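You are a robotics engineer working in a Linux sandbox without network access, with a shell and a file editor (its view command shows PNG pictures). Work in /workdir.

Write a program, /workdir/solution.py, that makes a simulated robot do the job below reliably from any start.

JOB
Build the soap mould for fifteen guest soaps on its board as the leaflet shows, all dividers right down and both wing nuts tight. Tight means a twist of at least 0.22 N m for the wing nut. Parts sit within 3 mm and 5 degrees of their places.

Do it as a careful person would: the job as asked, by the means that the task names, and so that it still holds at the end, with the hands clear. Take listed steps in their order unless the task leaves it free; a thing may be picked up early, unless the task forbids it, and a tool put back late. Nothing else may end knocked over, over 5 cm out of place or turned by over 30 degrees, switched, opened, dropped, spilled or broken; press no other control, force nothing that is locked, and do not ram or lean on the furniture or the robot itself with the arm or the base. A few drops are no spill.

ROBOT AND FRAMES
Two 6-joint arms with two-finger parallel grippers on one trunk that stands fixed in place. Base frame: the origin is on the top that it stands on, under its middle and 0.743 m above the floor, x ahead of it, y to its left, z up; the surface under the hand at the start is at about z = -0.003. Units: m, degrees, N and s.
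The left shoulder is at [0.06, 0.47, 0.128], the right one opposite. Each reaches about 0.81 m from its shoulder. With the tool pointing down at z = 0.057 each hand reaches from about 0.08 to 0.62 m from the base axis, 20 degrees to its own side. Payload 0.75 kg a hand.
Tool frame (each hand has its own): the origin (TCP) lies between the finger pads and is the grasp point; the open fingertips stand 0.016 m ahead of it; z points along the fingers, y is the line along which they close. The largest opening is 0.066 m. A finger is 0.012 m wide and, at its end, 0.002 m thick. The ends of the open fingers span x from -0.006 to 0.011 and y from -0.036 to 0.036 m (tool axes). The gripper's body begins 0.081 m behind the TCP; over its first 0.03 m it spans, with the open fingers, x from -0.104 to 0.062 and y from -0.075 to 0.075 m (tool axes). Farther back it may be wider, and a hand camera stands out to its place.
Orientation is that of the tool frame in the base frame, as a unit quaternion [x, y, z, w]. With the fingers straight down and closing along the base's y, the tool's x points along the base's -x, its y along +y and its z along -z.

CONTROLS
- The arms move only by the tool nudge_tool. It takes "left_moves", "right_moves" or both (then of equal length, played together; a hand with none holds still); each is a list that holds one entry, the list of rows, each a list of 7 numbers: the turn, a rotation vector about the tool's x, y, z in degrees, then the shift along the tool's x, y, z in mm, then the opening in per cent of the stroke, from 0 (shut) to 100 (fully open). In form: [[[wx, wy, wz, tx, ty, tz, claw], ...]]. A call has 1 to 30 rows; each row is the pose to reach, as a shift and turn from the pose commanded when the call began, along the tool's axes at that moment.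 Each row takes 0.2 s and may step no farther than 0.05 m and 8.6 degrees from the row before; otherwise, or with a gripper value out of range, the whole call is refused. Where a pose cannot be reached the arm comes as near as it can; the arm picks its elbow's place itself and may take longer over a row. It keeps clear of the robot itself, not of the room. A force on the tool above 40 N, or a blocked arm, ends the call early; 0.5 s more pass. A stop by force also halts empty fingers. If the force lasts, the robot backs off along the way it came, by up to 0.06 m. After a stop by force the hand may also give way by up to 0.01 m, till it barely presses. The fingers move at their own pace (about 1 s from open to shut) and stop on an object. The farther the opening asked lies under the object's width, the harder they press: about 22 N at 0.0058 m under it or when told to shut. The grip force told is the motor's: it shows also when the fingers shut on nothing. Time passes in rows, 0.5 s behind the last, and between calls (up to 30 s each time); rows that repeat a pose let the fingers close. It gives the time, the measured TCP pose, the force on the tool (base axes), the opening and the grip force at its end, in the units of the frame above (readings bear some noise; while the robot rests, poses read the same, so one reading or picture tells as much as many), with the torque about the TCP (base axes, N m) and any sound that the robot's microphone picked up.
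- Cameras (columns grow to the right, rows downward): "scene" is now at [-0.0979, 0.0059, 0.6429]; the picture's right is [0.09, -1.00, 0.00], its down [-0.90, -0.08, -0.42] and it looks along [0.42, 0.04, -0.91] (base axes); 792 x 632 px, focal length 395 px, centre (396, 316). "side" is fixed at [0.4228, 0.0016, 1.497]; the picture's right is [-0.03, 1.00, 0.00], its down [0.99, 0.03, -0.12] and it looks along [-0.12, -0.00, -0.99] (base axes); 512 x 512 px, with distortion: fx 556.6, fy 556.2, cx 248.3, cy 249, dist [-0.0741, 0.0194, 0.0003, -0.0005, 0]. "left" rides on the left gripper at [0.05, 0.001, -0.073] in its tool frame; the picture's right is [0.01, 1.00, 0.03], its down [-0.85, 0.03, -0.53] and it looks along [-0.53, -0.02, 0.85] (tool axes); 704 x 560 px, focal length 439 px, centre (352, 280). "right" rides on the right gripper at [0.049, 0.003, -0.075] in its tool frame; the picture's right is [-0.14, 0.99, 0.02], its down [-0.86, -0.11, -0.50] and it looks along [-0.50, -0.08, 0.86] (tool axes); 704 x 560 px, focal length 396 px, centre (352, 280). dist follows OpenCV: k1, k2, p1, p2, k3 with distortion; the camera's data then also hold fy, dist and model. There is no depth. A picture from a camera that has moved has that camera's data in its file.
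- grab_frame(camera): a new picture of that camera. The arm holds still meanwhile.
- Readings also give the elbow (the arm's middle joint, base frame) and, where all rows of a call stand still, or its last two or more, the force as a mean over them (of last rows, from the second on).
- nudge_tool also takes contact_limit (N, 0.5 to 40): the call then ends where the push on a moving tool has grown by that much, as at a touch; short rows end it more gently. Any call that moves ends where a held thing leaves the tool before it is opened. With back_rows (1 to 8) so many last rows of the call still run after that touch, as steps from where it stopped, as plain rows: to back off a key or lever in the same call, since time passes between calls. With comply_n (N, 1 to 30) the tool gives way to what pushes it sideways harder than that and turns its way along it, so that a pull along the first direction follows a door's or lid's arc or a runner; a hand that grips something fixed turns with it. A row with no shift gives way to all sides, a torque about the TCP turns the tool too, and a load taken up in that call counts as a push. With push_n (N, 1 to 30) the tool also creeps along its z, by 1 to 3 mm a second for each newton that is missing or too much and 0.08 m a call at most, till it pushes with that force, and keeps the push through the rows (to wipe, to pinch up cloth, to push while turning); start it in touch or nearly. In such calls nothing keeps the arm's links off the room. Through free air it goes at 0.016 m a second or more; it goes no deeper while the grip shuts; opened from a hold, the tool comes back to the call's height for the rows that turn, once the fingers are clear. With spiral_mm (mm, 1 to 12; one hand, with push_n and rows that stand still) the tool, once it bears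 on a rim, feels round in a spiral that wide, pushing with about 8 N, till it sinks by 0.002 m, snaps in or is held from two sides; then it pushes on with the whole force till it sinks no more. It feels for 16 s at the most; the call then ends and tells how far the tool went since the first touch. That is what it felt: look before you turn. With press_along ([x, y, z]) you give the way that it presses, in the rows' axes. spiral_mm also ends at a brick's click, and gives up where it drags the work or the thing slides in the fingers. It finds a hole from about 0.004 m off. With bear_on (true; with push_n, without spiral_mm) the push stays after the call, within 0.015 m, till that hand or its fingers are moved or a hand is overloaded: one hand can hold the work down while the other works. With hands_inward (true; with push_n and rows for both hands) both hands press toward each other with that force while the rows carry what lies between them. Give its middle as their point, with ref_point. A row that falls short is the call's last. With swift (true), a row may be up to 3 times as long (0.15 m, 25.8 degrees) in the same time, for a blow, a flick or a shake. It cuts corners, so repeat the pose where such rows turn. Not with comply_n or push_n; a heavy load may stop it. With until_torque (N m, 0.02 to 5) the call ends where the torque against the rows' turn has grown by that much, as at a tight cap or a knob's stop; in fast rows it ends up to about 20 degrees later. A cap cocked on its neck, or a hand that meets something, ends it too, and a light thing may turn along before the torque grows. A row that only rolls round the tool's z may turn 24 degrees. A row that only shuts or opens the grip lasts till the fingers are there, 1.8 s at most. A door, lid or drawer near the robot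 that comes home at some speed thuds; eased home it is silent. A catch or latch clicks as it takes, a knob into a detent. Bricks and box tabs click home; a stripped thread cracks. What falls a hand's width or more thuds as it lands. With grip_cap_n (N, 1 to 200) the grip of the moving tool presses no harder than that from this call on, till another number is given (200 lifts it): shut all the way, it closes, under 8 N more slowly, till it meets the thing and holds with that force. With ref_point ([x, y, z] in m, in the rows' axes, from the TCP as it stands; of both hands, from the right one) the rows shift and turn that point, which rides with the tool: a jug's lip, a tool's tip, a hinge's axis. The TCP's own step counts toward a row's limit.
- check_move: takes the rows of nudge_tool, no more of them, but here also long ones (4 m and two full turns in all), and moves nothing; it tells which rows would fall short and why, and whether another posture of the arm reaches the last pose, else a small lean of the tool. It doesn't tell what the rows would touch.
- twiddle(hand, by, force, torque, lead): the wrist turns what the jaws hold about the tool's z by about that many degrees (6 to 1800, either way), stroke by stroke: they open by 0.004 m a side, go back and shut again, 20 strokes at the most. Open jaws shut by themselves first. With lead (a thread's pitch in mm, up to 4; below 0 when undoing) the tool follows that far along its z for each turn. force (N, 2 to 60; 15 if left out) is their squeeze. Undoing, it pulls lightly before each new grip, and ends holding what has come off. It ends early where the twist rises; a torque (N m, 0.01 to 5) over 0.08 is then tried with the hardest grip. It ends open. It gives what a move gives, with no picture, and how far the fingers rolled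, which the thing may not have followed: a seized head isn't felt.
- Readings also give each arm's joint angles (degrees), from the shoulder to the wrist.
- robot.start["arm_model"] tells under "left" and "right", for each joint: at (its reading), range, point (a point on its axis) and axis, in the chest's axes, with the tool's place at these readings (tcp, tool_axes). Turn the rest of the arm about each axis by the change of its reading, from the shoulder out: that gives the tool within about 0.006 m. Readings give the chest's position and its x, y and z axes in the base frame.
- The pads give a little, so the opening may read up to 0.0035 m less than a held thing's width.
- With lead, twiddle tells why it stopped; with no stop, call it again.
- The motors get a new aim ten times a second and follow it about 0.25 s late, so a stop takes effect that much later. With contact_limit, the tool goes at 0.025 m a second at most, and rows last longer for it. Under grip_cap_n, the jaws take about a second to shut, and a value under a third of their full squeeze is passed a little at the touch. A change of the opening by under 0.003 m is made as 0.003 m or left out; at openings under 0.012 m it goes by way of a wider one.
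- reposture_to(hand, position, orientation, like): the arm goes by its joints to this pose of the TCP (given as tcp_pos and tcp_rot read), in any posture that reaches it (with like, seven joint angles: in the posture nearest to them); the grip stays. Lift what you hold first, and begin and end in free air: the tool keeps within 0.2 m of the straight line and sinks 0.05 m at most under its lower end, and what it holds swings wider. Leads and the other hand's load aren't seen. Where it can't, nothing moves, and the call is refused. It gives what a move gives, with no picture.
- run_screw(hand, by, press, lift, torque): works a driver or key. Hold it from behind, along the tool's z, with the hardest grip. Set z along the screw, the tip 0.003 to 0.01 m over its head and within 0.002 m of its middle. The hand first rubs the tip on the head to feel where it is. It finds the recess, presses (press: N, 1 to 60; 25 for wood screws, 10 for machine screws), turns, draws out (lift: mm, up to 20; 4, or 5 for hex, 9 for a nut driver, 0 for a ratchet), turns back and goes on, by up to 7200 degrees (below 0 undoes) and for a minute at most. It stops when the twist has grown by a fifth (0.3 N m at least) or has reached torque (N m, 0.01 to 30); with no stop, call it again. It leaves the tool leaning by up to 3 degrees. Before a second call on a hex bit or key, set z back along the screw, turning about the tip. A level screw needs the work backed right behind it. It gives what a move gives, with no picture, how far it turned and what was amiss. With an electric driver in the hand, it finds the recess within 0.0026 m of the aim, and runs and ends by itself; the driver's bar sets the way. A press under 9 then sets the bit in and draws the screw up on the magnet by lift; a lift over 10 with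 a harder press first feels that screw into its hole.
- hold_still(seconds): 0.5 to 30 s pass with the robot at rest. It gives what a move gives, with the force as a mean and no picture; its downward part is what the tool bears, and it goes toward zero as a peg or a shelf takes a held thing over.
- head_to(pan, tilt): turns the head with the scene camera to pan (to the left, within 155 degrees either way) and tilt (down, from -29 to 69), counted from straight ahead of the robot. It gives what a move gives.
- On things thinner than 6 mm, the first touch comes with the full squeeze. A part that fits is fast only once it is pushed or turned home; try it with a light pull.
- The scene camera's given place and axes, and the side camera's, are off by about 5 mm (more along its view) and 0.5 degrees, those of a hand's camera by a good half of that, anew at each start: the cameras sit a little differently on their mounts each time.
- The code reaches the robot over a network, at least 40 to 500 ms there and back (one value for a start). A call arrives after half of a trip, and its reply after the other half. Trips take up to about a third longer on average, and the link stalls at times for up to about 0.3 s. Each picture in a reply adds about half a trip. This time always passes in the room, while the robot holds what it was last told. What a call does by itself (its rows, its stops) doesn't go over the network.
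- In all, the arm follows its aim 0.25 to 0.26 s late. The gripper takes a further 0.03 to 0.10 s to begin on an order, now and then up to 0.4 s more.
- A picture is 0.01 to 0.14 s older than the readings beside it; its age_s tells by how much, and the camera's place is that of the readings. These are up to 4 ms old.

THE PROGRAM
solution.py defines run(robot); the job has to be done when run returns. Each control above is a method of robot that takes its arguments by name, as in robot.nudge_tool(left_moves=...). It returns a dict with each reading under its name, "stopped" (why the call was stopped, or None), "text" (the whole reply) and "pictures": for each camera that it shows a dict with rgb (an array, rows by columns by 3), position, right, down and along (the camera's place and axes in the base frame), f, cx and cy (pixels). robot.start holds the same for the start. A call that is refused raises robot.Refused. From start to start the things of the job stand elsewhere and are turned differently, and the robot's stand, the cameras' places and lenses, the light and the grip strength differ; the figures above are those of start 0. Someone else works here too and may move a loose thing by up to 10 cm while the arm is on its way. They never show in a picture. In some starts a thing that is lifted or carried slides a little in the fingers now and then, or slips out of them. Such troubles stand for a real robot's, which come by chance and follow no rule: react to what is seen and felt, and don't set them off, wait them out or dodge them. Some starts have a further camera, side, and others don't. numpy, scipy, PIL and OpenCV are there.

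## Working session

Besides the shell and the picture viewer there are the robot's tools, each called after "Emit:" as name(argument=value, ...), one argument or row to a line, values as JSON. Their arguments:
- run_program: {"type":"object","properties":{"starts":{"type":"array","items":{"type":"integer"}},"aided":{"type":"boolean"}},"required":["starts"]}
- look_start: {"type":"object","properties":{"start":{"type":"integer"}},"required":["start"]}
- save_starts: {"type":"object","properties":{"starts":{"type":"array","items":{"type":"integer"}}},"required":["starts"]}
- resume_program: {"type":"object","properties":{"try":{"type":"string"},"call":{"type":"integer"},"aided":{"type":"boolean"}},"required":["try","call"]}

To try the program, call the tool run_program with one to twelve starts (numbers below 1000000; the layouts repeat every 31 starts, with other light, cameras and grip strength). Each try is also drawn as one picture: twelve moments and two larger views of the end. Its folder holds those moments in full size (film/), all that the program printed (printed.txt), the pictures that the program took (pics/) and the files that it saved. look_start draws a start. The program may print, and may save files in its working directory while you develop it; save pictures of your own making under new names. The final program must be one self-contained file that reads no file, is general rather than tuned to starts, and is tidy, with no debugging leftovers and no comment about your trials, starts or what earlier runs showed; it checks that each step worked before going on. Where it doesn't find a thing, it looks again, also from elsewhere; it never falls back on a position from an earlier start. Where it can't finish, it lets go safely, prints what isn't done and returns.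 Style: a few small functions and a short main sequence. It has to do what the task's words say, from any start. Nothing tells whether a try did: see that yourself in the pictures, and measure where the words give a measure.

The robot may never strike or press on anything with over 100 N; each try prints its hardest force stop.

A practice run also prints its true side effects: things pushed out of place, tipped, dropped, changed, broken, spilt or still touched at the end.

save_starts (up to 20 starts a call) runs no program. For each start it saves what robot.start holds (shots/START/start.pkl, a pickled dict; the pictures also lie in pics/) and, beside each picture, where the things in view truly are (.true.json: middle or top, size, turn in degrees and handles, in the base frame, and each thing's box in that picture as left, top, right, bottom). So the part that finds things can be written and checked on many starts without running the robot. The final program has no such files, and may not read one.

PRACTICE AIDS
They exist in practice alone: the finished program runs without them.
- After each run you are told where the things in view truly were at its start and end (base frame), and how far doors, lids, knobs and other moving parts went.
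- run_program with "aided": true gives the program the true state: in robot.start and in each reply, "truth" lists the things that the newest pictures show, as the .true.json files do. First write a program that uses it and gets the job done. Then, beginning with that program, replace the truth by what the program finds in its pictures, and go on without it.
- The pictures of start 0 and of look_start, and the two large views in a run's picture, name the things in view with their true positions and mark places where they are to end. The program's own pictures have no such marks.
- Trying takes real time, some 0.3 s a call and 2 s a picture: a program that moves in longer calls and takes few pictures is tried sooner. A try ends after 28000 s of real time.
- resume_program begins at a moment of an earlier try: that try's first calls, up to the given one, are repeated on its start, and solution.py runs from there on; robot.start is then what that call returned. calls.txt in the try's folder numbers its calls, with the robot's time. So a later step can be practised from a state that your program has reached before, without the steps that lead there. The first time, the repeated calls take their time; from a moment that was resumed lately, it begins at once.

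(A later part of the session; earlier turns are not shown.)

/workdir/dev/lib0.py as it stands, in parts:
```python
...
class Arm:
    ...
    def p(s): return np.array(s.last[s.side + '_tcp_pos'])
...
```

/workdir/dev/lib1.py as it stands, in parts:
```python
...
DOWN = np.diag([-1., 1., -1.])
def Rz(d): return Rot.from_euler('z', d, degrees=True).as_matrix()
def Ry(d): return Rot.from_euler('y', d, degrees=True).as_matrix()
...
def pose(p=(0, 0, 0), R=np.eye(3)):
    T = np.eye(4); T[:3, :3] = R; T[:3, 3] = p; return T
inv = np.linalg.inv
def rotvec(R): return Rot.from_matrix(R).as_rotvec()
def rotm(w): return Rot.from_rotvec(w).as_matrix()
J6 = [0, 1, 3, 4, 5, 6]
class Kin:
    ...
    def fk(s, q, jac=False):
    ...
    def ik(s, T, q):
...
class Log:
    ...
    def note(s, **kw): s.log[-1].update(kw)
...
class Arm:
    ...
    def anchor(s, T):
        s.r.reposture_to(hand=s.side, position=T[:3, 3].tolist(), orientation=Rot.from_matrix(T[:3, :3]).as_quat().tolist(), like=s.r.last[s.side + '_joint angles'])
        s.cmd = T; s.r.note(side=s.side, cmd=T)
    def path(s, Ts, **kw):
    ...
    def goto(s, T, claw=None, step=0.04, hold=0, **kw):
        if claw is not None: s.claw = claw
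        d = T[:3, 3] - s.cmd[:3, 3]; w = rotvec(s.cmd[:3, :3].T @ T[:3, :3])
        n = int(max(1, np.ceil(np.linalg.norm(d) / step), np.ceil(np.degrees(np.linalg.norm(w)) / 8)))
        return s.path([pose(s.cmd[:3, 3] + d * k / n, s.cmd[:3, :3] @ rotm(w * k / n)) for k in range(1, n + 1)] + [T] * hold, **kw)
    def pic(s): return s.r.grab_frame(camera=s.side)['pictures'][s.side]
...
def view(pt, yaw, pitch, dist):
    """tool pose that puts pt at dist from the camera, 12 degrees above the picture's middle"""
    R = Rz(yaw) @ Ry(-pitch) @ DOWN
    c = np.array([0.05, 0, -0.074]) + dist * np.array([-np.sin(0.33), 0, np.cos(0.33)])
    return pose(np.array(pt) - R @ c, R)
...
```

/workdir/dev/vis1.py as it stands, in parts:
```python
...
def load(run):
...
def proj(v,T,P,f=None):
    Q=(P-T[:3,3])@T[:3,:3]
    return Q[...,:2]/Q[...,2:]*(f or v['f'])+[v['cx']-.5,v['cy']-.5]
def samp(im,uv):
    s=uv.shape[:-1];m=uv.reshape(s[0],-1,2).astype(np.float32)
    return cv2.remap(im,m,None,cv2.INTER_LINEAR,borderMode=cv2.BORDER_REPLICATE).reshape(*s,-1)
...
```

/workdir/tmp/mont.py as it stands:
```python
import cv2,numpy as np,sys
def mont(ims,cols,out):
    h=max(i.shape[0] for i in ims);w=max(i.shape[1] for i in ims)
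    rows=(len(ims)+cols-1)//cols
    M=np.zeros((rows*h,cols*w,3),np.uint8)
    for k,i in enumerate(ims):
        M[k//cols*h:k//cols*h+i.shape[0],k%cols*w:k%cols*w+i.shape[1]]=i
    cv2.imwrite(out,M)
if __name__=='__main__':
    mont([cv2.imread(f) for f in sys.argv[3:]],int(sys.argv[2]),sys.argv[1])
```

```bash
cd /workdir; cat > dev/an4.py <<'E'
from vis1 import *
log,V=load('/workdir/runs/005_start0')
C=dict(pickle.load(open('/workdir/tmp/C.pkl','rb')))
B=pose([.2868,-.0007,.012],Rz(91.55))
def upd(T,x): return T@pose(x[:3],rotm(x[3:]))
np.set_printoptions(formatter={'float':lambda x:'%6.2f'%x})
for s in('left','right'):
    k=Kin(log[0]['r'],s);U=[v for v in V if v['cam']==s and v['file'] in C]
    Xs=[inv(pose(v['last'][s+'_tcp_pos'],Rot.from_quat(v['last'][s+'_tcp_rot']).as_matrix()))@v['T'] for v in U]
    X=pose(np.mean([x[:3,3] for x in Xs],0),Rot.from_matrix([x[:3,:3] for x in Xs]).mean().as_matrix())
    print('mount',X[:3,3]*1000,np.std([x[:3,3] for x in Xs],0)*1000,np.degrees(np.std([rotvec(X[:3,:3].T@x[:3,:3]) for x in Xs],0)))
    for v in U:
        v['qj']=np.radians(v['last'][s+'_joint angles'])[J6]
        v['q']=k.ik(v['T']@inv(X),v['qj'])
    print('q-qj',np.degrees(np.median([abs(v['q']-v['qj']) for v in U],0)))
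    for key in('q','qj'):
      for name,sg in [('off',[1]*6+[.003]*3+[.005]*3+[.01]*6+[1e-6]*12),('off+base',[1]*6+[.003]*3+[.005]*3+[1]*6+[1e-6]*12),('off+base+mount',[1]*18+[1e-6]*12),('off+grav',[1]*6+[.003]*3+[.005]*3+[.01]*6+[1]*6+[1e-6]*6),('off+gain',[1]*6+[.003]*3+[.005]*3+[.01]*6+[1e-6]*6+[1]*6),('all',[1]*30)]:
        def grav(q):
            T,J=k.fk(q,True);return -J[2]
        def res(x):
            out=[]
            for v in U:
                q=v[key];T=upd(k.fk(q+x[:6]+x[18:24]*grav(q)+x[24:30]*(q-k.q0))@X,x[6:12]);W=upd(B,x[12:18])@C[v['file']]
                out.append(np.r_[(T-W)[:3,3]*1000,np.degrees(rotvec(T[:3,:3]@W[:3,:3].T))])
            return np.array(out)
        r=least_squares(lambda x:np.r_[(res(x)*[1,1,1,3,3,3]).ravel(),x/sg],np.zeros(30))
        x=r.x
        print(s,key,name,'rms',res(x).std(0));
        if key=='q':print('    off',np.degrees(x[:6]),'mnt',x[6:9]*1e3,np.degrees(x[9:12]),'B',x[12:15]*1e3,np.degrees(x[15:18]),'\n    g',np.degrees(x[18:24]),'gain%',x[24:]*100)
        if name=='off+grav' and key=='q':
            for v in U:
                W=upd(B,x[12:18])@C[v['file']]@inv(upd(X,x[6:12]));print('      ',np.degrees(k.ik(W,v['q'])-v['q']),np.degrees(v['q']))
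E
cd dev; time python3 an4.py
```

```text
mount [ 50.45  -0.26 -73.38] [  0.28   0.43   0.61] [  0.12   0.19   0.18]
q-qj [  0.02   0.10   0.16   0.07   0.08   0.09]
left q off rms [  0.40   0.61   1.83   0.38   0.14   0.14]
    off [  0.75   0.62  -0.96  -5.13   1.23  -0.24] mnt [  2.01   0.81   0.41] [ -0.33   0.02   0.01] B [  2.97  -5.83   3.53] [ -0.89  -0.25  -0.20] 
    g [ -0.00  -0.00  -0.00   0.00  -0.00  -0.00] gain% [  0.00   0.00  -0.00   0.00   0.00  -0.00]
left q off+base rms [  0.44   0.60   1.81   0.38   0.14   0.15]
    off [  0.52   0.55  -1.03  -5.26   1.22  -0.24] mnt [  2.04   0.82   0.33] [ -0.34   0.03   0.01] B [  3.61  -8.72   4.87] [ -1.06  -0.16   0.04] 
    g [ -0.00  -0.00  -0.00  -0.00  -0.00  -0.00] gain% [  0.00   0.00  -0.00   0.00   0.00  -0.00]
left q off+base+mount rms [  0.44   0.60   1.81   0.37   0.14   0.16]
    off [  0.52   0.44  -1.02  -5.27   1.23  -0.11] mnt [  2.17   0.87   0.27] [ -0.38  -0.03   0.12] B [  3.44  -8.80   5.96] [ -1.10  -0.05   0.05] 
    g [  0.00  -0.00  -0.00  -0.00  -0.00  -0.00] gain% [  0.00   0.00  -0.00   0.00   0.00  -0.00]
left q off+grav rms [  0.50   0.70   1.61   0.35   0.11   0.13]
    off [  0.51   1.61   1.91  -5.10   1.06  -0.50] mnt [  2.31   1.57  -1.08] [ -0.37  -0.03  -0.03] B [  4.73  -6.98   4.86] [ -0.85  -0.34  -0.25] 
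    g [ -0.00  -2.48  -8.09  -0.14   3.97  -0.07] gain% [ -0.00   0.00  -0.00   0.00   0.00  -0.00]
       [  0.47  -1.68   5.07  -5.12  -0.93  -0.17] [ 71.88  43.47  15.97  -0.07 121.70  71.67]
       [  0.53  -2.05   4.19  -5.00  -1.26  -0.11] [ 71.60  43.56  15.62   0.77 121.80  71.62]
       [  0.46   0.47  -0.70  -4.96   1.06  -0.62] [ 79.72  20.95  67.13 -13.98  91.84  34.17]
       [  0.52   0.32  -0.50  -4.98   0.98  -0.58] [ 75.74  19.55  67.74 -14.02  91.62 -15.19]
       [  0.43   0.65  -0.95  -4.77   1.28  -0.70] [ 64.59 -10.01 114.13  -1.65  49.31 -28.05]
       [  0.67   0.71  -1.14  -5.88   1.17   0.50] [ 46.36 -18.04 139.98  53.24  26.93 -91.86]
       [  0.58   0.36  -0.68  -4.96   1.15  -0.57] [ 72.07  23.36  61.49 -13.45  91.62 -63.39]
       [  0.58   0.76  -1.48  -5.09   1.63  -0.75] [ 72.05  32.43  46.04 -13.88  97.87 -110.22]
       [  0.51   0.27  -0.52  -5.01   1.06  -0.53] [ 73.81  26.42  71.19 -13.80  81.46 -14.71]
       [  0.47   0.48  -0.84  -5.10   1.12  -0.68] [ 76.79  27.36  67.96 -13.94  82.59  78.22]
       [  0.40   0.62  -1.11  -5.04   1.29  -0.78] [ 78.28  32.08  54.93 -14.02  90.57 122.35]
       [  0.53   0.34  -0.62  -5.23   1.06  -0.63] [ 76.64  36.76  45.93 -14.07  94.73 164.49]
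       [  0.44   0.47  -0.80  -5.10   1.10  -0.65] [ 78.82  28.52  64.15 -13.86  87.22  79.38]
       [  0.34   0.55  -0.84  -4.81   1.18  -0.70] [ 60.09  -7.19 124.55   1.25  35.68 -33.98]
left q off+gain rms [  0.37   0.71   1.76   0.36   0.13   0.13]
    off [  0.82   0.46  -0.84  -5.23   1.59  -0.03] mnt [  1.98   0.32   1.75] [ -0.27  -0.04  -0.03] B [  4.37  -4.38   3.82] [ -0.93  -0.29  -0.17] 
    g [  0.00  -0.00  -0.00   0.00   0.00  -0.00] gain% [  0.82   1.02   0.32  -0.12   0.49   0.02]
left q all rms [  0.45   0.69   1.37   0.31   0.11   0.13]
    off [  0.44   8.34  -2.36  -5.13   1.69  -0.20] mnt [  2.71  -1.11   3.66] [ -0.33  -0.16   0.14] B [  7.18  -7.94 -15.68] [ -0.29  -1.77   0.01] 
    g [  0.00 -10.70   3.39   8.16   7.62  -0.13] gain% [ -0.48   4.12   0.61   0.39   1.90  -0.00]
left qj off rms [  0.51   0.74   2.29   0.48   0.17   0.22]
left qj off+base rms [  0.57   0.73   2.27   0.49   0.16   0.22]
left qj off+base+mount rms [  0.57   0.72   2.28   0.49   0.16   0.22]
left qj off+grav rms [  0.61   0.86   2.04   0.44   0.13   0.20]
left qj off+gain rms [  0.49   0.86   2.19   0.43   0.16   0.18]
left qj all rms [  0.58   0.83   1.67   0.38   0.13   0.20]
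mount [ 48.34   3.62 -73.09] [  0.31   0.38   0.32] [  0.10   0.13   0.19]
q-qj [  0.02   0.07   0.11   0.05   0.05   0.15]
right q off rms [  0.39   0.77   1.40   0.12   0.07   0.14]
    off [  2.03   0.86  -0.45  -5.18  -1.30   5.17] mnt [ -0.44   2.19   3.27] [  0.11   0.02   0.02] B [  0.66  -0.75  -0.32] [  0.08  -0.37   0.01] 
    g [  0.00  -0.00   0.00   0.00  -0.00  -0.00] gain% [ -0.00  -0.00   0.00  -0.00   0.00   0.00]
right q off+base rms [  0.37   0.76   1.41   0.11   0.08   0.14]
    off [  1.12   0.59  -0.41  -5.16  -1.28   5.23] mnt [ -0.42   2.21   3.20] [  0.10   0.04   0.02] B [ -2.92  -8.15   2.03] [ -0.01  -0.60  -0.95] 
    g [ -0.00  -0.00   0.00   0.00  -0.00  -0.00] gain% [ -0.00  -0.00   0.00  -0.00   0.00   0.00]
right q off+base+mount rms [  0.37   0.79   1.39   0.11   0.08   0.14]
    off [  1.12   0.64  -0.38  -5.16  -1.32   2.62] mnt [  1.63   1.96   3.48] [  0.16  -1.28   2.28] B [ -2.95  -8.15   1.06] [  0.01  -0.56  -0.95] 
    g [ -0.00  -0.00   0.00   0.00  -0.00  -0.00] gain% [ -0.00  -0.00   0.00  -0.00   0.00   0.00]
right q off+grav rms [  0.42   0.70   1.38   0.06   0.11   0.13]
    off [  1.89   1.57  -1.03  -5.11  -1.31   5.02] mnt [ -0.43   1.86   3.88] [  0.09   0.03   0.02] B [  0.79  -1.59  -2.93] [  0.20  -0.29   0.03] 
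    g [ -0.00  -0.87   1.48   3.00  -3.11  -0.03] gain% [ -0.00  -0.00  -0.00  -0.00   0.00   0.00]
       [  1.85   0.74   0.12  -4.99  -1.65   5.09] [ 70.90  32.57  35.51  -0.20 112.95  70.71]
       [  1.91  -0.16   1.96  -4.92  -2.55   5.21] [ 64.52  44.12  16.19   8.46 123.52  69.04]
       [  1.86   1.13  -0.44  -5.11  -1.40   5.13] [ 72.49  19.82  68.65  -6.75  92.00  27.38]
       [  1.88   1.00  -0.23  -5.14  -1.59   5.08] [ 68.07  19.26  68.94  -6.65  91.79 -22.07]
       [  1.91   1.36  -0.35  -4.94  -1.70   4.81] [ 54.41  -8.16 113.24  11.33  52.91 -42.36]
       [  1.54   0.65  -0.92  -6.65  -0.22   5.88] [ 36.06 -13.62 137.98  57.59  38.05 -98.63]
       [  1.91   1.21  -0.60  -5.10  -1.36   5.07] [ 65.09  23.54  62.41  -6.37  91.54 -69.84]
       [  1.87   1.39  -1.10  -5.02  -1.03   5.03] [ 65.35  32.49  47.44  -6.55  97.99 -115.43]
       [  1.94   1.20  -0.66  -5.19  -1.31   5.09] [ 67.71  26.05  72.85  -6.66  81.15 -21.78]
       [  1.88   1.18  -0.63  -5.09  -1.31   5.05] [ 71.19  26.37  69.75  -6.70  82.54  71.97]
       [  1.84   1.19  -0.71  -5.03  -1.23   4.95] [ 72.41  30.68  57.37  -6.76  90.40 116.85]
       [  1.88   1.46  -1.29  -5.01  -0.91   4.95] [ 70.61  35.07  49.37  -6.73  93.88 159.84]
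       [  1.89   1.21  -0.69  -5.09  -1.23   5.06] [ 72.56  27.17  66.35  -6.73  86.80  73.32]
       [  2.14   1.49  -0.25  -5.10  -1.96   5.22] [ 38.05 -12.85 123.20   4.16  58.15 -54.34]
right q off+gain rms [  0.31   0.60   1.38   0.06   0.09   0.11]
    off [  2.00   1.80  -0.51  -5.09  -1.59   4.97] mnt [ -0.60   2.29   2.53] [  0.08   0.01   0.01] B [  0.65  -2.19  -5.59] [  0.29  -0.04   0.05] 
    g [ -0.00   0.00   0.00  -0.00  -0.00  -0.00] gain% [ -1.11  -0.99  -0.36  -0.86   0.13  -0.02]
right q all rms [  0.27   0.63   1.32   0.07   0.08   0.10]
    off [  1.09   2.63  -1.52  -5.01  -1.61   2.46] mnt [  1.32   1.62   3.72] [  0.15  -1.24   2.11] B [ -3.33  -9.15 -10.17] [  0.42   0.25  -0.74] 
    g [ -0.00  -1.20   3.10 -11.37  -1.86  -0.05] gain% [ -0.82  -0.41  -0.41  -3.19   0.10   0.01]
right qj off rms [  0.57   0.87   1.37   0.09   0.10   0.16]
right qj off+base rms [  0.56   0.87   1.37   0.09   0.10   0.16]
right qj off+base+mount rms [  0.56   0.89   1.35   0.09   0.10   0.17]
right qj off+grav rms [  0.55   0.79   1.35   0.06   0.10   0.18]
right qj off+gain rms [  0.39   0.65   1.41   0.06   0.10   0.14]
right qj all rms [  0.38   0.68   1.32   0.08   0.09   0.13]
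real	1m9.263s
user	1m7.577s
sys	0m0.107s
```

```bash
cd /workdir; cat > dev/an5.py <<'E'
from vis1 import *
np.set_printoptions(formatter={'float':lambda x:'%5.2f'%x})
out={};ims=[]
for i in range(31):
    s=pickle.load(open(f'/workdir/shots/{i}/start.pkl','rb'));v=s['pictures']['scene']
    T=pose(v['position'],Rot.from_matrix(np.c_[v['right'],v['down'],v['along']]).as_matrix())
    X,Y=np.meshgrid(np.arange(.7,-.15,-.002),np.arange(.7,-.7,-.002),indexing='ij')
    P=np.stack([X,Y,X*0+.01],-1)
    o=samp(v['rgb'],proj(v,T,P));ims.append(o[...,::-1])
    L=np.log(cv2.GaussianBlur(o.astype(np.float32),(0,0),.7)+8)
    F=np.stack([L.mean(2),L[...,0]-L[...,2],L[...,1]-(L[...,0]+L[...,2])/2],-1)
    tab=np.median(F[(X>0.0)&(X<.17)&(abs(Y)<.3)&(F[...,1]<0.1)],0)
    wood=(F[...,1]>tab[1]+.75).astype(np.uint8)
    n,l,st,c=cv2.connectedComponentsWithStats(cv2.morphologyEx(1-wood,cv2.MORPH_OPEN,np.ones((7,7))))
    k=np.argmin(abs(st[:,4]-106*57));m=l==k
    (cx,cy),(w,h),a=cv2.minAreaRect((P[m][:,:2]*1000).astype(np.float32));a=(a+45)%90-45
    ring=(cv2.dilate(m.astype(np.uint8),np.ones((19,19)))>0)&~m
    tr=json.load(open(f'/workdir/shots/{i}/pics/000_scene.true.json'))['things']
    def col(nm,dx):
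        t=[t for t in tr if t['name']==nm]
        if not t: return tab*0
        t=t[0];p=np.array(t['centre']);p[2]=t['foot_top_z'][1]
        Q=p+np.array([[u,w,0] for u in np.linspace(-.04,.04,20) for w in np.linspace(-.01,.01,9)])@Rz(t['yaw']+dx).T
        c=np.log(samp(v['rgb'],proj(v,T,Q)[None])[0]+8.);c=np.stack([c.mean(1),c[:,0]-c[:,2],c[:,1]-(c[:,0]+c[:,2])/2],-1)
        return np.median(c[c[:,1]>=np.median(c[:,1])],0)-tab
    print(i,'%.0f %.0f %.0f (%.0f %.0f)'%(cx,cy,a,w,h),'tab',tab,'mat',np.median(F[m],0)-tab,'brd',np.median(F[ring],0)-tab,'lw',col('long wall',0),'cb',col('clamp bar',90),'side' in s['pictures'])
    out[i]=(cx/1000,cy/1000,a)
pickle.dump(out,open('/workdir/tmp/boards.pkl','wb'))
cv2.imwrite('/workdir/tmp/m.png',np.median(ims,0).astype(np.uint8))
E
cd dev; time python3 an5.py
```

```text
0 289 -0 2 (120 219) tab [ 4.94 -0.20  0.03] mat [ 0.45  0.30 -0.15] brd [-0.01  0.97  0.00] lw [ 0.15  0.71  0.00] cb [-0.56  0.79 -0.05] True
1 288 -22 -2 (216 117) tab [ 4.83 -0.29 -0.02] mat [ 0.37  0.41 -0.06] brd [-0.10  1.08  0.19] lw [ 0.08  0.78  0.06] cb [-0.32  0.54  0.05] True
2 286 95 -1 (215 118) tab [ 4.63 -0.11  0.07] mat [ 0.53  0.32 -0.13] brd [ 0.06  0.91  0.01] lw [ 0.16  0.64 -0.00] cb [-0.28  1.06  0.05] True
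3 268 9 9 (128 224) tab [ 4.70 -0.14  0.08] mat [ 0.56  0.28 -0.09] brd [ 0.12  0.78  0.09] lw [ 0.21  0.76  0.12] cb [-0.17  1.09  0.19] True
4 308 -67 6 (124 219) tab [ 4.69 -0.09  0.10] mat [ 0.39  0.26 -0.16] brd [-0.03  0.80 -0.06] lw [ 0.12  0.85  0.09] cb [-0.35  0.98  0.03] True
5 269 -75 9 (117 214) tab [ 4.76 -0.25  0.04] mat [ 0.37  0.38 -0.11] brd [-0.11  1.08  0.15] lw [ 0.22  0.95  0.16] cb [-0.25  1.02  0.05] True
6 278 36 -10 (218 123) tab [ 4.78 -0.12  0.06] mat [ 0.52  0.27 -0.18] brd [ 0.09  0.88 -0.05] lw [ 0.21  0.76  0.06] cb [-0.25  1.19  0.09] True
7 321 53 -4 (214 118) tab [ 5.02 -0.18  0.03] mat [ 0.20  0.33 -0.12] brd [-0.30  1.13  0.18] lw [-0.10  0.98  0.15] cb [-0.50  0.89  0.04] True
8 297 57 9 (123 218) tab [ 4.80 -0.14  0.07] mat [ 0.46  0.28 -0.16] brd [ 0.01  0.85  0.03] lw [ 0.31  0.84  0.06] cb [-0.24  1.04 -0.03] True
9 303 -174 -7 (216 119) tab [ 4.58 -0.28  0.08] mat [ 0.45  0.34 -0.16] brd [-0.01  1.02  0.03] lw [ 0.16  0.91  0.01] cb [-0.22  0.98  0.04] True
10 341 -39 4 (125 220) tab [ 4.69 -0.22  0.12] mat [ 0.42  0.31 -0.12] brd [-0.02  0.82  0.03] lw [ 0.30  0.75  0.05] cb [-0.73  0.47 -0.00] True
11 328 -6 -7 (217 121) tab [ 4.91 -0.21  0.10] mat [ 0.31  0.30 -0.10] brd [-0.14  0.90  0.07] lw [ 0.06  0.92  0.16] cb [-0.43  1.02  0.12] True
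12 328 19 9 (119 217) tab [ 4.81 -0.15 -0.01] mat [ 0.40  0.32 -0.10] brd [-0.07  0.94  0.12] lw [ 0.17  0.90  0.16] cb [-0.21  1.04  0.13] True
13 299 -34 14 (121 216) tab [ 4.92 -0.22 -0.03] mat [ 0.43  0.37 -0.09] brd [ 0.00  0.98  0.08] lw [ 0.30  0.82  0.09] cb [-0.12  1.18  0.13] True
14 335 -37 -2 (219 120) tab [ 4.81 -0.25 -0.03] mat [ 0.24  0.36 -0.06] brd [-0.20  0.90  0.08] lw [ 0.14  0.77  0.05] cb [-0.82  0.71  0.07] True
15 319 54 -3 (212 116) tab [ 4.81 -0.18  0.10] mat [ 0.18  0.40 -0.11] brd [-0.31  1.20  0.15] lw [ 0.06  1.00  0.10] cb [-0.76  1.49  0.31] True
16 270 -53 12 (125 221) tab [ 4.84 -0.29  0.03] mat [ 0.47  0.34 -0.14] brd [ 0.05  0.89  0.01] lw [ 0.38  0.88  0.06] cb [-0.18  0.94  0.01] True
17 296 -30 0 (116 212) tab [ 4.90 -0.24 -0.00] mat [ 0.38  0.32 -0.13] brd [-0.08  0.98  0.05] lw [-0.03  0.78  0.02] cb [-0.17  0.92 -0.02] True
18 284 -60 -5 (219 124) tab [ 4.61 -0.23  0.01] mat [ 0.66  0.31 -0.09] brd [ 0.18  0.85  0.07] lw [ 0.33  0.76  0.10] cb [-0.05  0.96  0.13] True
19 305 33 -9 (218 118) tab [ 4.84 -0.27  0.08] mat [ 0.30  0.38 -0.17] brd [-0.19  1.13  0.08] lw [ 0.08  1.06  0.09] cb [-0.52  1.37  0.21] True
20 265 19 2 (120 217) tab [ 4.86 -0.17  0.09] mat [ 0.39  0.29 -0.18] brd [-0.04  0.88 -0.05] lw [ 0.17  0.78  0.05] cb [-0.36  1.02 -0.04] True
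21 272 27 5 (129 223) tab [ 5.05 -0.22 -0.02] mat [ 0.29  0.30 -0.09] brd [-0.11  0.77  0.01] lw [ 0.05  0.81  0.07] cb [-0.67  0.98  0.01] True
22 318 -19 6 (120 218) tab [ 5.21 -0.13 -0.02] mat [ 0.26  0.26 -0.09] brd [-0.20  1.07  0.15] lw [-0.02  0.82  0.14] cb [-0.22  1.01  0.09] True
23 275 -58 -8 (216 120) tab [ 4.86 -0.37  0.02] mat [ 0.42  0.39 -0.03] brd [-0.01  0.94  0.15] lw [-0.14  0.95  0.15] cb [-0.32  1.09  0.11] True
24 314 -74 4 (120 217) tab [ 4.68 -0.18  0.04] mat [ 0.41  0.32 -0.16] brd [-0.06  0.97  0.06] lw [ 0.10  0.83  0.01] cb [-0.27  0.91 -0.07] True
25 295 -9 -2 (213 116) tab [ 5.00 -0.28 -0.04] mat [ 0.18  0.38 -0.14] brd [-0.28  1.12  0.03] lw [-0.06  0.97  0.09] cb [-0.45  1.27  0.12] True
26 352 101 -9 (214 117) tab [ 4.73 -0.13  0.00] mat [ 0.48  0.36 -0.09] brd [-0.08  1.26  0.22] lw [-0.13  0.92  0.07] cb [-0.36  1.11  0.18] True
27 259 6 13 (123 221) tab [ 4.98 -0.26  0.06] mat [ 0.34  0.29 -0.15] brd [-0.14  1.02  0.14] lw [ 0.05  0.76  0.01] cb [-0.37  1.13  0.13] True
28 260 -114 -3 (216 120) tab [ 4.77 -0.33 -0.03] mat [ 0.38  0.25 -0.14] brd [-0.05  0.84 -0.02] lw [ 0.34  0.82  0.08] cb [-0.12  0.85  0.03] True
29 302 13 -8 (218 119) tab [ 4.89 -0.26  0.01] mat [ 0.50  0.29 -0.15] brd [ 0.05  0.96  0.04] lw [-0.13  0.96  0.14] cb [-0.42  0.93  0.02] True
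30 384 -183 13 (400 1147) tab [ 4.85 -0.12  0.06] mat [ 0.01  0.76  0.05] brd [-0.06  0.50  0.00] lw [ 0.34  0.68  0.03] cb [-0.09  0.78  0.06] True
real	0m2.507s
user	0m1.779s
sys	0m0.430s
```

View /workdir/tmp/m.png

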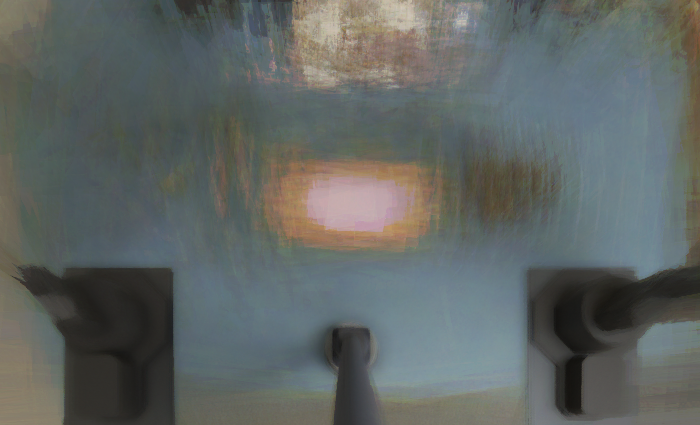

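```bash
cd /workdir; cat dev/lib1.py > solution.py; cat >> solution.py <<'E'
def main(robot):
    t0 = time.time()
    L, R = Arm(robot, 'left'), Arm(robot, 'right')
    L.anchor(pose([0.3, 0.45, 0.3], DOWN)); R.anchor(pose([0.3, -0.45, 0.3], DOWN))
    robot.head_to(pan=0, tilt=60); robot.grab_frame(camera='scene')
    rng = np.random.default_rng(0)
    for a, sg in ((R, 1), (L, -1)):
        a.goto(pose([0.28, -0.1 * sg, 0.2], Rz(90 * sg) @ DOWN))
        for c in (100, 60, 30, 0, 100):
            a.goto(a.cmd, claw=c, hold=2); a.pic(); robot.note(tag='claw')
        T = pose([0.28, -0.07 * sg, 0.17], Rz(90 * sg) @ DOWN)
        a.goto(T)
        q = q0 = a.kin.ik(T, a.q)
        for k in range(4):
            a.pic(); robot.note(tag='rest', side=a.side, cmd=a.cmd); robot.hold_still(seconds=0.5 + k)
        for rep in range(5):
            s = -np.sign(q - q0 + rng.normal(size=6) * 0.005)
            for k in range(14):
                q = q + s * np.radians([.07, .25, .16, .08, .08, .08])
                a.path([a.kin.fk(q)] * 3); robot.note(tag='step')
                if rep < 2 and sg == 1: a.pic(); robot.note(tag='steppic', side=a.side, cmd=a.cmd)
        for k in range(6):
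            q1 = q0 + np.radians(rng.normal(size=6) * 1.)
            a.goto(a.kin.fk(q1)); robot.note(tag='plain')
            amp = np.radians([.6, 1.8, 1.3, .6, .6, .6])
            a.path([a.kin.fk(q1 + amp * max(0, 1 - i / 13) * (-1) ** i) for i in range(15) for _ in range(2)]); robot.note(tag='dither')
            if sg == 1: a.pic(); robot.note(tag='ditherpic', side=a.side, cmd=a.cmd)
        a.goto(pose([0.3, -0.45 * sg, 0.3], DOWN))
    L.goto(pose([0.25, 0.06, 0.16], DOWN), claw=40)
    R.goto(view([0.25, 0.06, 0.22], 90, 72, 0.33))
    for yaw in (0, -45, -90):
        L.goto(pose([0.25, 0.06, 0.16], Rz(yaw) @ DOWN), hold=2); R.pic(); robot.note(tag='hand')
    L.goto(pose([0.25, 0.06, 0.16], Rz(-170) @ DOWN), hold=2); R.pic(); robot.note(tag='hand')
    print('real', time.time() - t0)
    L.goto(pose([0.25, 0.15, 0.16], DOWN)); R.goto(pose([0.25, -0.2, 0.16], DOWN), claw=40)
    for tl, tr in ((30, 30), (20, 20), (0, 0)):
        L.goto(pose([0.25, 0.1, 0.14], Rz(90) @ Ry(tl) @ DOWN)); R.goto(pose([0.25, -0.1, 0.14], Rz(-90) @ Ry(tr) @ DOWN))
        rows = [[0, 0, 0, *(L.cmd[:3, :3].T @ [0, -5 * k - 50, 0]).tolist(), 40] for k in range(0, 30)]
        print(tl, robot.check_move(left_moves=[rows])['text'])
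E
```

```text
(no output)
```

Emit:
run_program(
  starts=[1,25,3],
)

```text
start 1: the program ran to its end; ended at 359 s after 265 calls; force stops 0; side effects: none; picture: runs/006_start1/film.png
truly, at the start (base frame, m): long wall middle [0.363, 0.206, 0.022], turned -9.0 degrees; end wall middle [0.431, 0.107, 0.022], turned 129.0 degrees; long wall middle [0.336, 0.272, 0.022], turned -176.0 degrees; end wall middle [0.484, -0.03, 0.022], turned -99.0 degrees; long divider middle [0.314, -0.236, 0.03], turned -2.0 degrees; long divider middle [0.312, -0.272, 0.03], turned -2.0 degrees; short divider middle [0.311, -0.308, 0.03], turned -2.0 degrees; short divider middle [0.31, -0.344, 0.03], turned -2.0 degrees; short divider middle [0.309, -0.38, 0.03], turned -2.0 degrees; short divider middle [0.308, -0.416, 0.03], turned -2.0 degrees; clamp bar middle [0.499, 0.406, 0.01], turned 80.0 degrees; clamp bar middle [0.273, 0.462, 0.01], turned -30.0 degrees; wing nut middle [0.193, 0.125, 0.006], turned 89.0 degrees; wing nut middle [0.052, 0.26, 0.006], turned 64.0 degrees; leaflet middle [0.643, -0.032, 0.132], turned -91.0 degrees; cornflower jar middle [0.652, -0.413, 0.056], turned -31.0 degrees
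truly, at the end (base frame, m): long wall middle [0.363, 0.206, 0.022], turned -9.0 degrees; end wall middle [0.431, 0.107, 0.022], turned 129.0 degrees; long wall middle [0.336, 0.272, 0.022], turned -176.0 degrees; end wall middle [0.484, -0.03, 0.022], turned -99.0 degrees; long divider middle [0.314, -0.236, 0.03], turned -2.0 degrees; long divider middle [0.312, -0.272, 0.03], turned -2.0 degrees; short divider middle [0.311, -0.308, 0.03], turned -2.0 degrees; short divider middle [0.31, -0.344, 0.03], turned -2.0 degrees; short divider middle [0.309, -0.38, 0.03], turned -2.0 degrees; short divider middle [0.308, -0.416, 0.03], turned -2.0 degrees; clamp bar middle [0.499, 0.406, 0.01], turned 80.0 degrees; clamp bar middle [0.273, 0.462, 0.01], turned -30.0 degrees; wing nut middle [0.193, 0.125, 0.006], turned 89.0 degrees; wing nut middle [0.052, 0.26, 0.006], turned 64.0 degrees; leaflet middle [0.643, -0.032, 0.132], turned -91.0 degrees
real 204.9422161579132
30 every row is in reach
20 every row is in reach
0 left hand would fall short: row 16, 17, 18, 19, 20, 21, 22, 23, 24, 25, 26, 27, 28, 29, 30 (row 16: the arm would meet the other arm; short by 0.007 m and 0.0 degrees; no clear posture reaches the last pose from here; it does with the tool turned by [-21.0, -21.0, 0.0] degrees about the base axes)

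start 25: the program ran to its end; ended at 407 s after 265 calls; force stops 0; side effects: none; picture: runs/006_start25/film.png
truly, at the start (base frame, m): long wall middle [0.382, 0.203, 0.015], turned -1.0 degrees; end wall middle [0.5, 0.102, 0.015], turned 82.0 degrees; long wall middle [0.361, 0.252, 0.015], turned -4.0 degrees; end wall middle [0.446, -0.17, 0.015], turned -60.0 degrees; long divider middle [0.313, -0.238, 0.022], turned -2.0 degrees; long divider middle [0.312, -0.274, 0.022], turned -2.0 degrees; short divider middle [0.311, -0.31, 0.022], turned -2.0 degrees; short divider middle [0.31, -0.346, 0.022], turned -2.0 degrees; short divider middle [0.309, -0.382, 0.022], turned -2.0 degrees; short divider middle [0.308, -0.418, 0.022], turned -2.0 degrees; clamp bar middle [0.376, 0.307, 0.003], turned -104.0 degrees; clamp bar middle [0.346, 0.435, 0.003], turned 97.0 degrees; wing nut middle [0.235, 0.335, -0.001], turned -75.0 degrees; wing nut middle [0.441, 0.354, -0.001], turned 22.0 degrees; leaflet middle [0.627, -0.139, 0.125], turned -90.0 degrees
truly, at the end (base frame, m): long wall middle [0.382, 0.203, 0.015], turned -1.0 degrees; end wall middle [0.5, 0.102, 0.015], turned 82.0 degrees; long wall middle [0.361, 0.252, 0.015], turned -4.0 degrees; long divider middle [0.313, -0.238, 0.022], turned -2.0 degrees; long divider middle [0.312, -0.274, 0.022], turned -2.0 degrees; short divider middle [0.311, -0.31, 0.022], turned -2.0 degrees; short divider middle [0.31, -0.346, 0.022], turned -2.0 degrees; short divider middle [0.309, -0.382, 0.022], turned -2.0 degrees; short divider middle [0.308, -0.418, 0.022], turned -2.0 degrees; clamp bar middle [0.376, 0.307, 0.003], turned -104.0 degrees; clamp bar middle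 [0.346, 0.435, 0.003], turned 97.0 degrees; wing nut middle [0.235, 0.335, -0.001], turned -75.0 degrees; wing nut middle [0.441, 0.354, -0.001], turned 22.0 degrees; leaflet middle [0.627, -0.139, 0.125], turned -90.0 degrees
real 229.13783264160156
30 every row is in reach
20 every row is in reach
0 left hand would fall short: row 16, 17, 18, 19, 20, 21, 22, 23, 24, 25, 26, 27, 28, 29, 30 (row 16: the arm would meet the other arm; short by 0.007 m and 0.0 degrees; no clear posture reaches the last pose from here; it does with the tool turned by [-21.0, -21.0, 0.0] degrees about the base axes)

start 3: the program ran to its end; ended at 376 s after 265 calls; force stops 0; side effects: none; picture: runs/006_start3/film.png
truly, at the start (base frame, m): long wall middle [0.307, 0.252, 0.02], turned 9.0 degrees; end wall middle [0.134, -0.065, 0.02], turned -68.0 degrees; long wall middle [0.225, 0.29, 0.02], turned 12.0 degrees; end wall middle [0.413, 0.208, 0.02], turned -164.0 degrees; long divider middle [0.327, -0.21, 0.028], turned 9.0 degrees; long divider middle [0.333, -0.246, 0.028], turned 9.0 degrees; short divider middle [0.338, -0.281, 0.028], turned 9.0 degrees; short divider middle [0.344, -0.317, 0.028], turned 9.0 degrees; short divider middle [0.35, -0.352, 0.028], turned 9.0 degrees; short divider middle [0.355, -0.388, 0.028], turned 9.0 degrees; clamp bar middle [0.38, 0.385, 0.008], turned 115.0 degrees; clamp bar middle [0.322, 0.464, 0.008], turned -45.0 degrees; wing nut middle [0.163, 0.347, 0.008], turned -104.0 degrees; wing nut middle [0.041, 0.267, 0.005], turned -173.0 degrees; leaflet middle [0.574, -0.029, 0.131], turned -68.0 degrees
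truly, at the end (base frame, m): long wall middle [0.307, 0.252, 0.02], turned 9.0 degrees; end wall middle [0.134, -0.065, 0.02], turned -68.0 degrees; long wall middle [0.225, 0.29, 0.02], turned 12.0 degrees; end wall middle [0.413, 0.208, 0.02], turned -164.0 degrees; long divider middle [0.327, -0.21, 0.028], turned 9.0 degrees; long divider middle [0.333, -0.246, 0.028], turned 9.0 degrees; short divider middle [0.338, -0.281, 0.028], turned 9.0 degrees; short divider middle [0.344, -0.317, 0.028], turned 9.0 degrees; short divider middle [0.35, -0.352, 0.028], turned 9.0 degrees; short divider middle [0.355, -0.388, 0.028], turned 9.0 degrees; clamp bar middle [0.38, 0.385, 0.008], turned 115.0 degrees; clamp bar middle [0.322, 0.464, 0.008], turned -45.0 degrees; wing nut middle [0.163, 0.347, 0.008], turned -104.0 degrees; wing nut middle [0.041, 0.267, 0.005], turned -173.0 degrees; leaflet middle [0.574, -0.029, 0.131], turned -68.0 degrees
real 218.14634227752686
30 every row is in reach
20 every row is in reach
0 left hand would fall short: row 16, 17, 18, 19, 20, 21, 22, 23, 24, 25, 26, 27, 28, 29, 30 (row 16: the arm would meet the other arm; short by 0.007 m and 0.0 degrees; no clear posture reaches the last pose from here; it does with the tool turned by [-21.0, -21.0, 0.0] degrees about the base axes)
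```

```bash
cd /workdir; ls -l --time-style=full-iso runs/*/log.pkl
```

```text
-rw-r--r-- 1 agent agent 894360 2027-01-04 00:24:40.421943425 +0000 runs/005_start0/log.pkl
-rw-r--r-- 1 agent agent 547004 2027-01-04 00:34:48.633965655 +0000 runs/006_start1/log.pkl
-rw-r--r-- 1 agent agent 546849 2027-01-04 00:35:13.745966573 +0000 runs/006_start25/log.pkl
-rw-r--r-- 1 agent agent 548170 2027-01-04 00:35:01.249966116 +0000 runs/006_start3/log.pkl
```

```bash
cd /workdir; cat > dev/an6.py <<'E'
from vis1 import *
log,V=load('/workdir/runs/006_start1')
g=lambda im:(255*(im/255.)**.55).astype(np.uint8)
mont([g(v['bgr'][::-1,::-1]) for v in V[-4:]]+[g(V[3]['bgr']),g(V[4]['bgr'])],2,'/workdir/tmp/m.png')
for v in V:
    if log[v['n']].get('tag')=='claw': print(v['last'][v['cam']+'_opening'],v['last'][v['cam']+'_grip_force'],end=' | ')
E
cd dev; python3 an6.py
```

```text
0.0659 0.1 | 0.04 0.1 | 0.02 0.1 | 0.0 22.9 | 0.0659 0.1 | 0.0659 0.0 | 0.04 0.1 | 0.02 0.0 | 0.0 22.5 | 0.0656 0.0 | 
```

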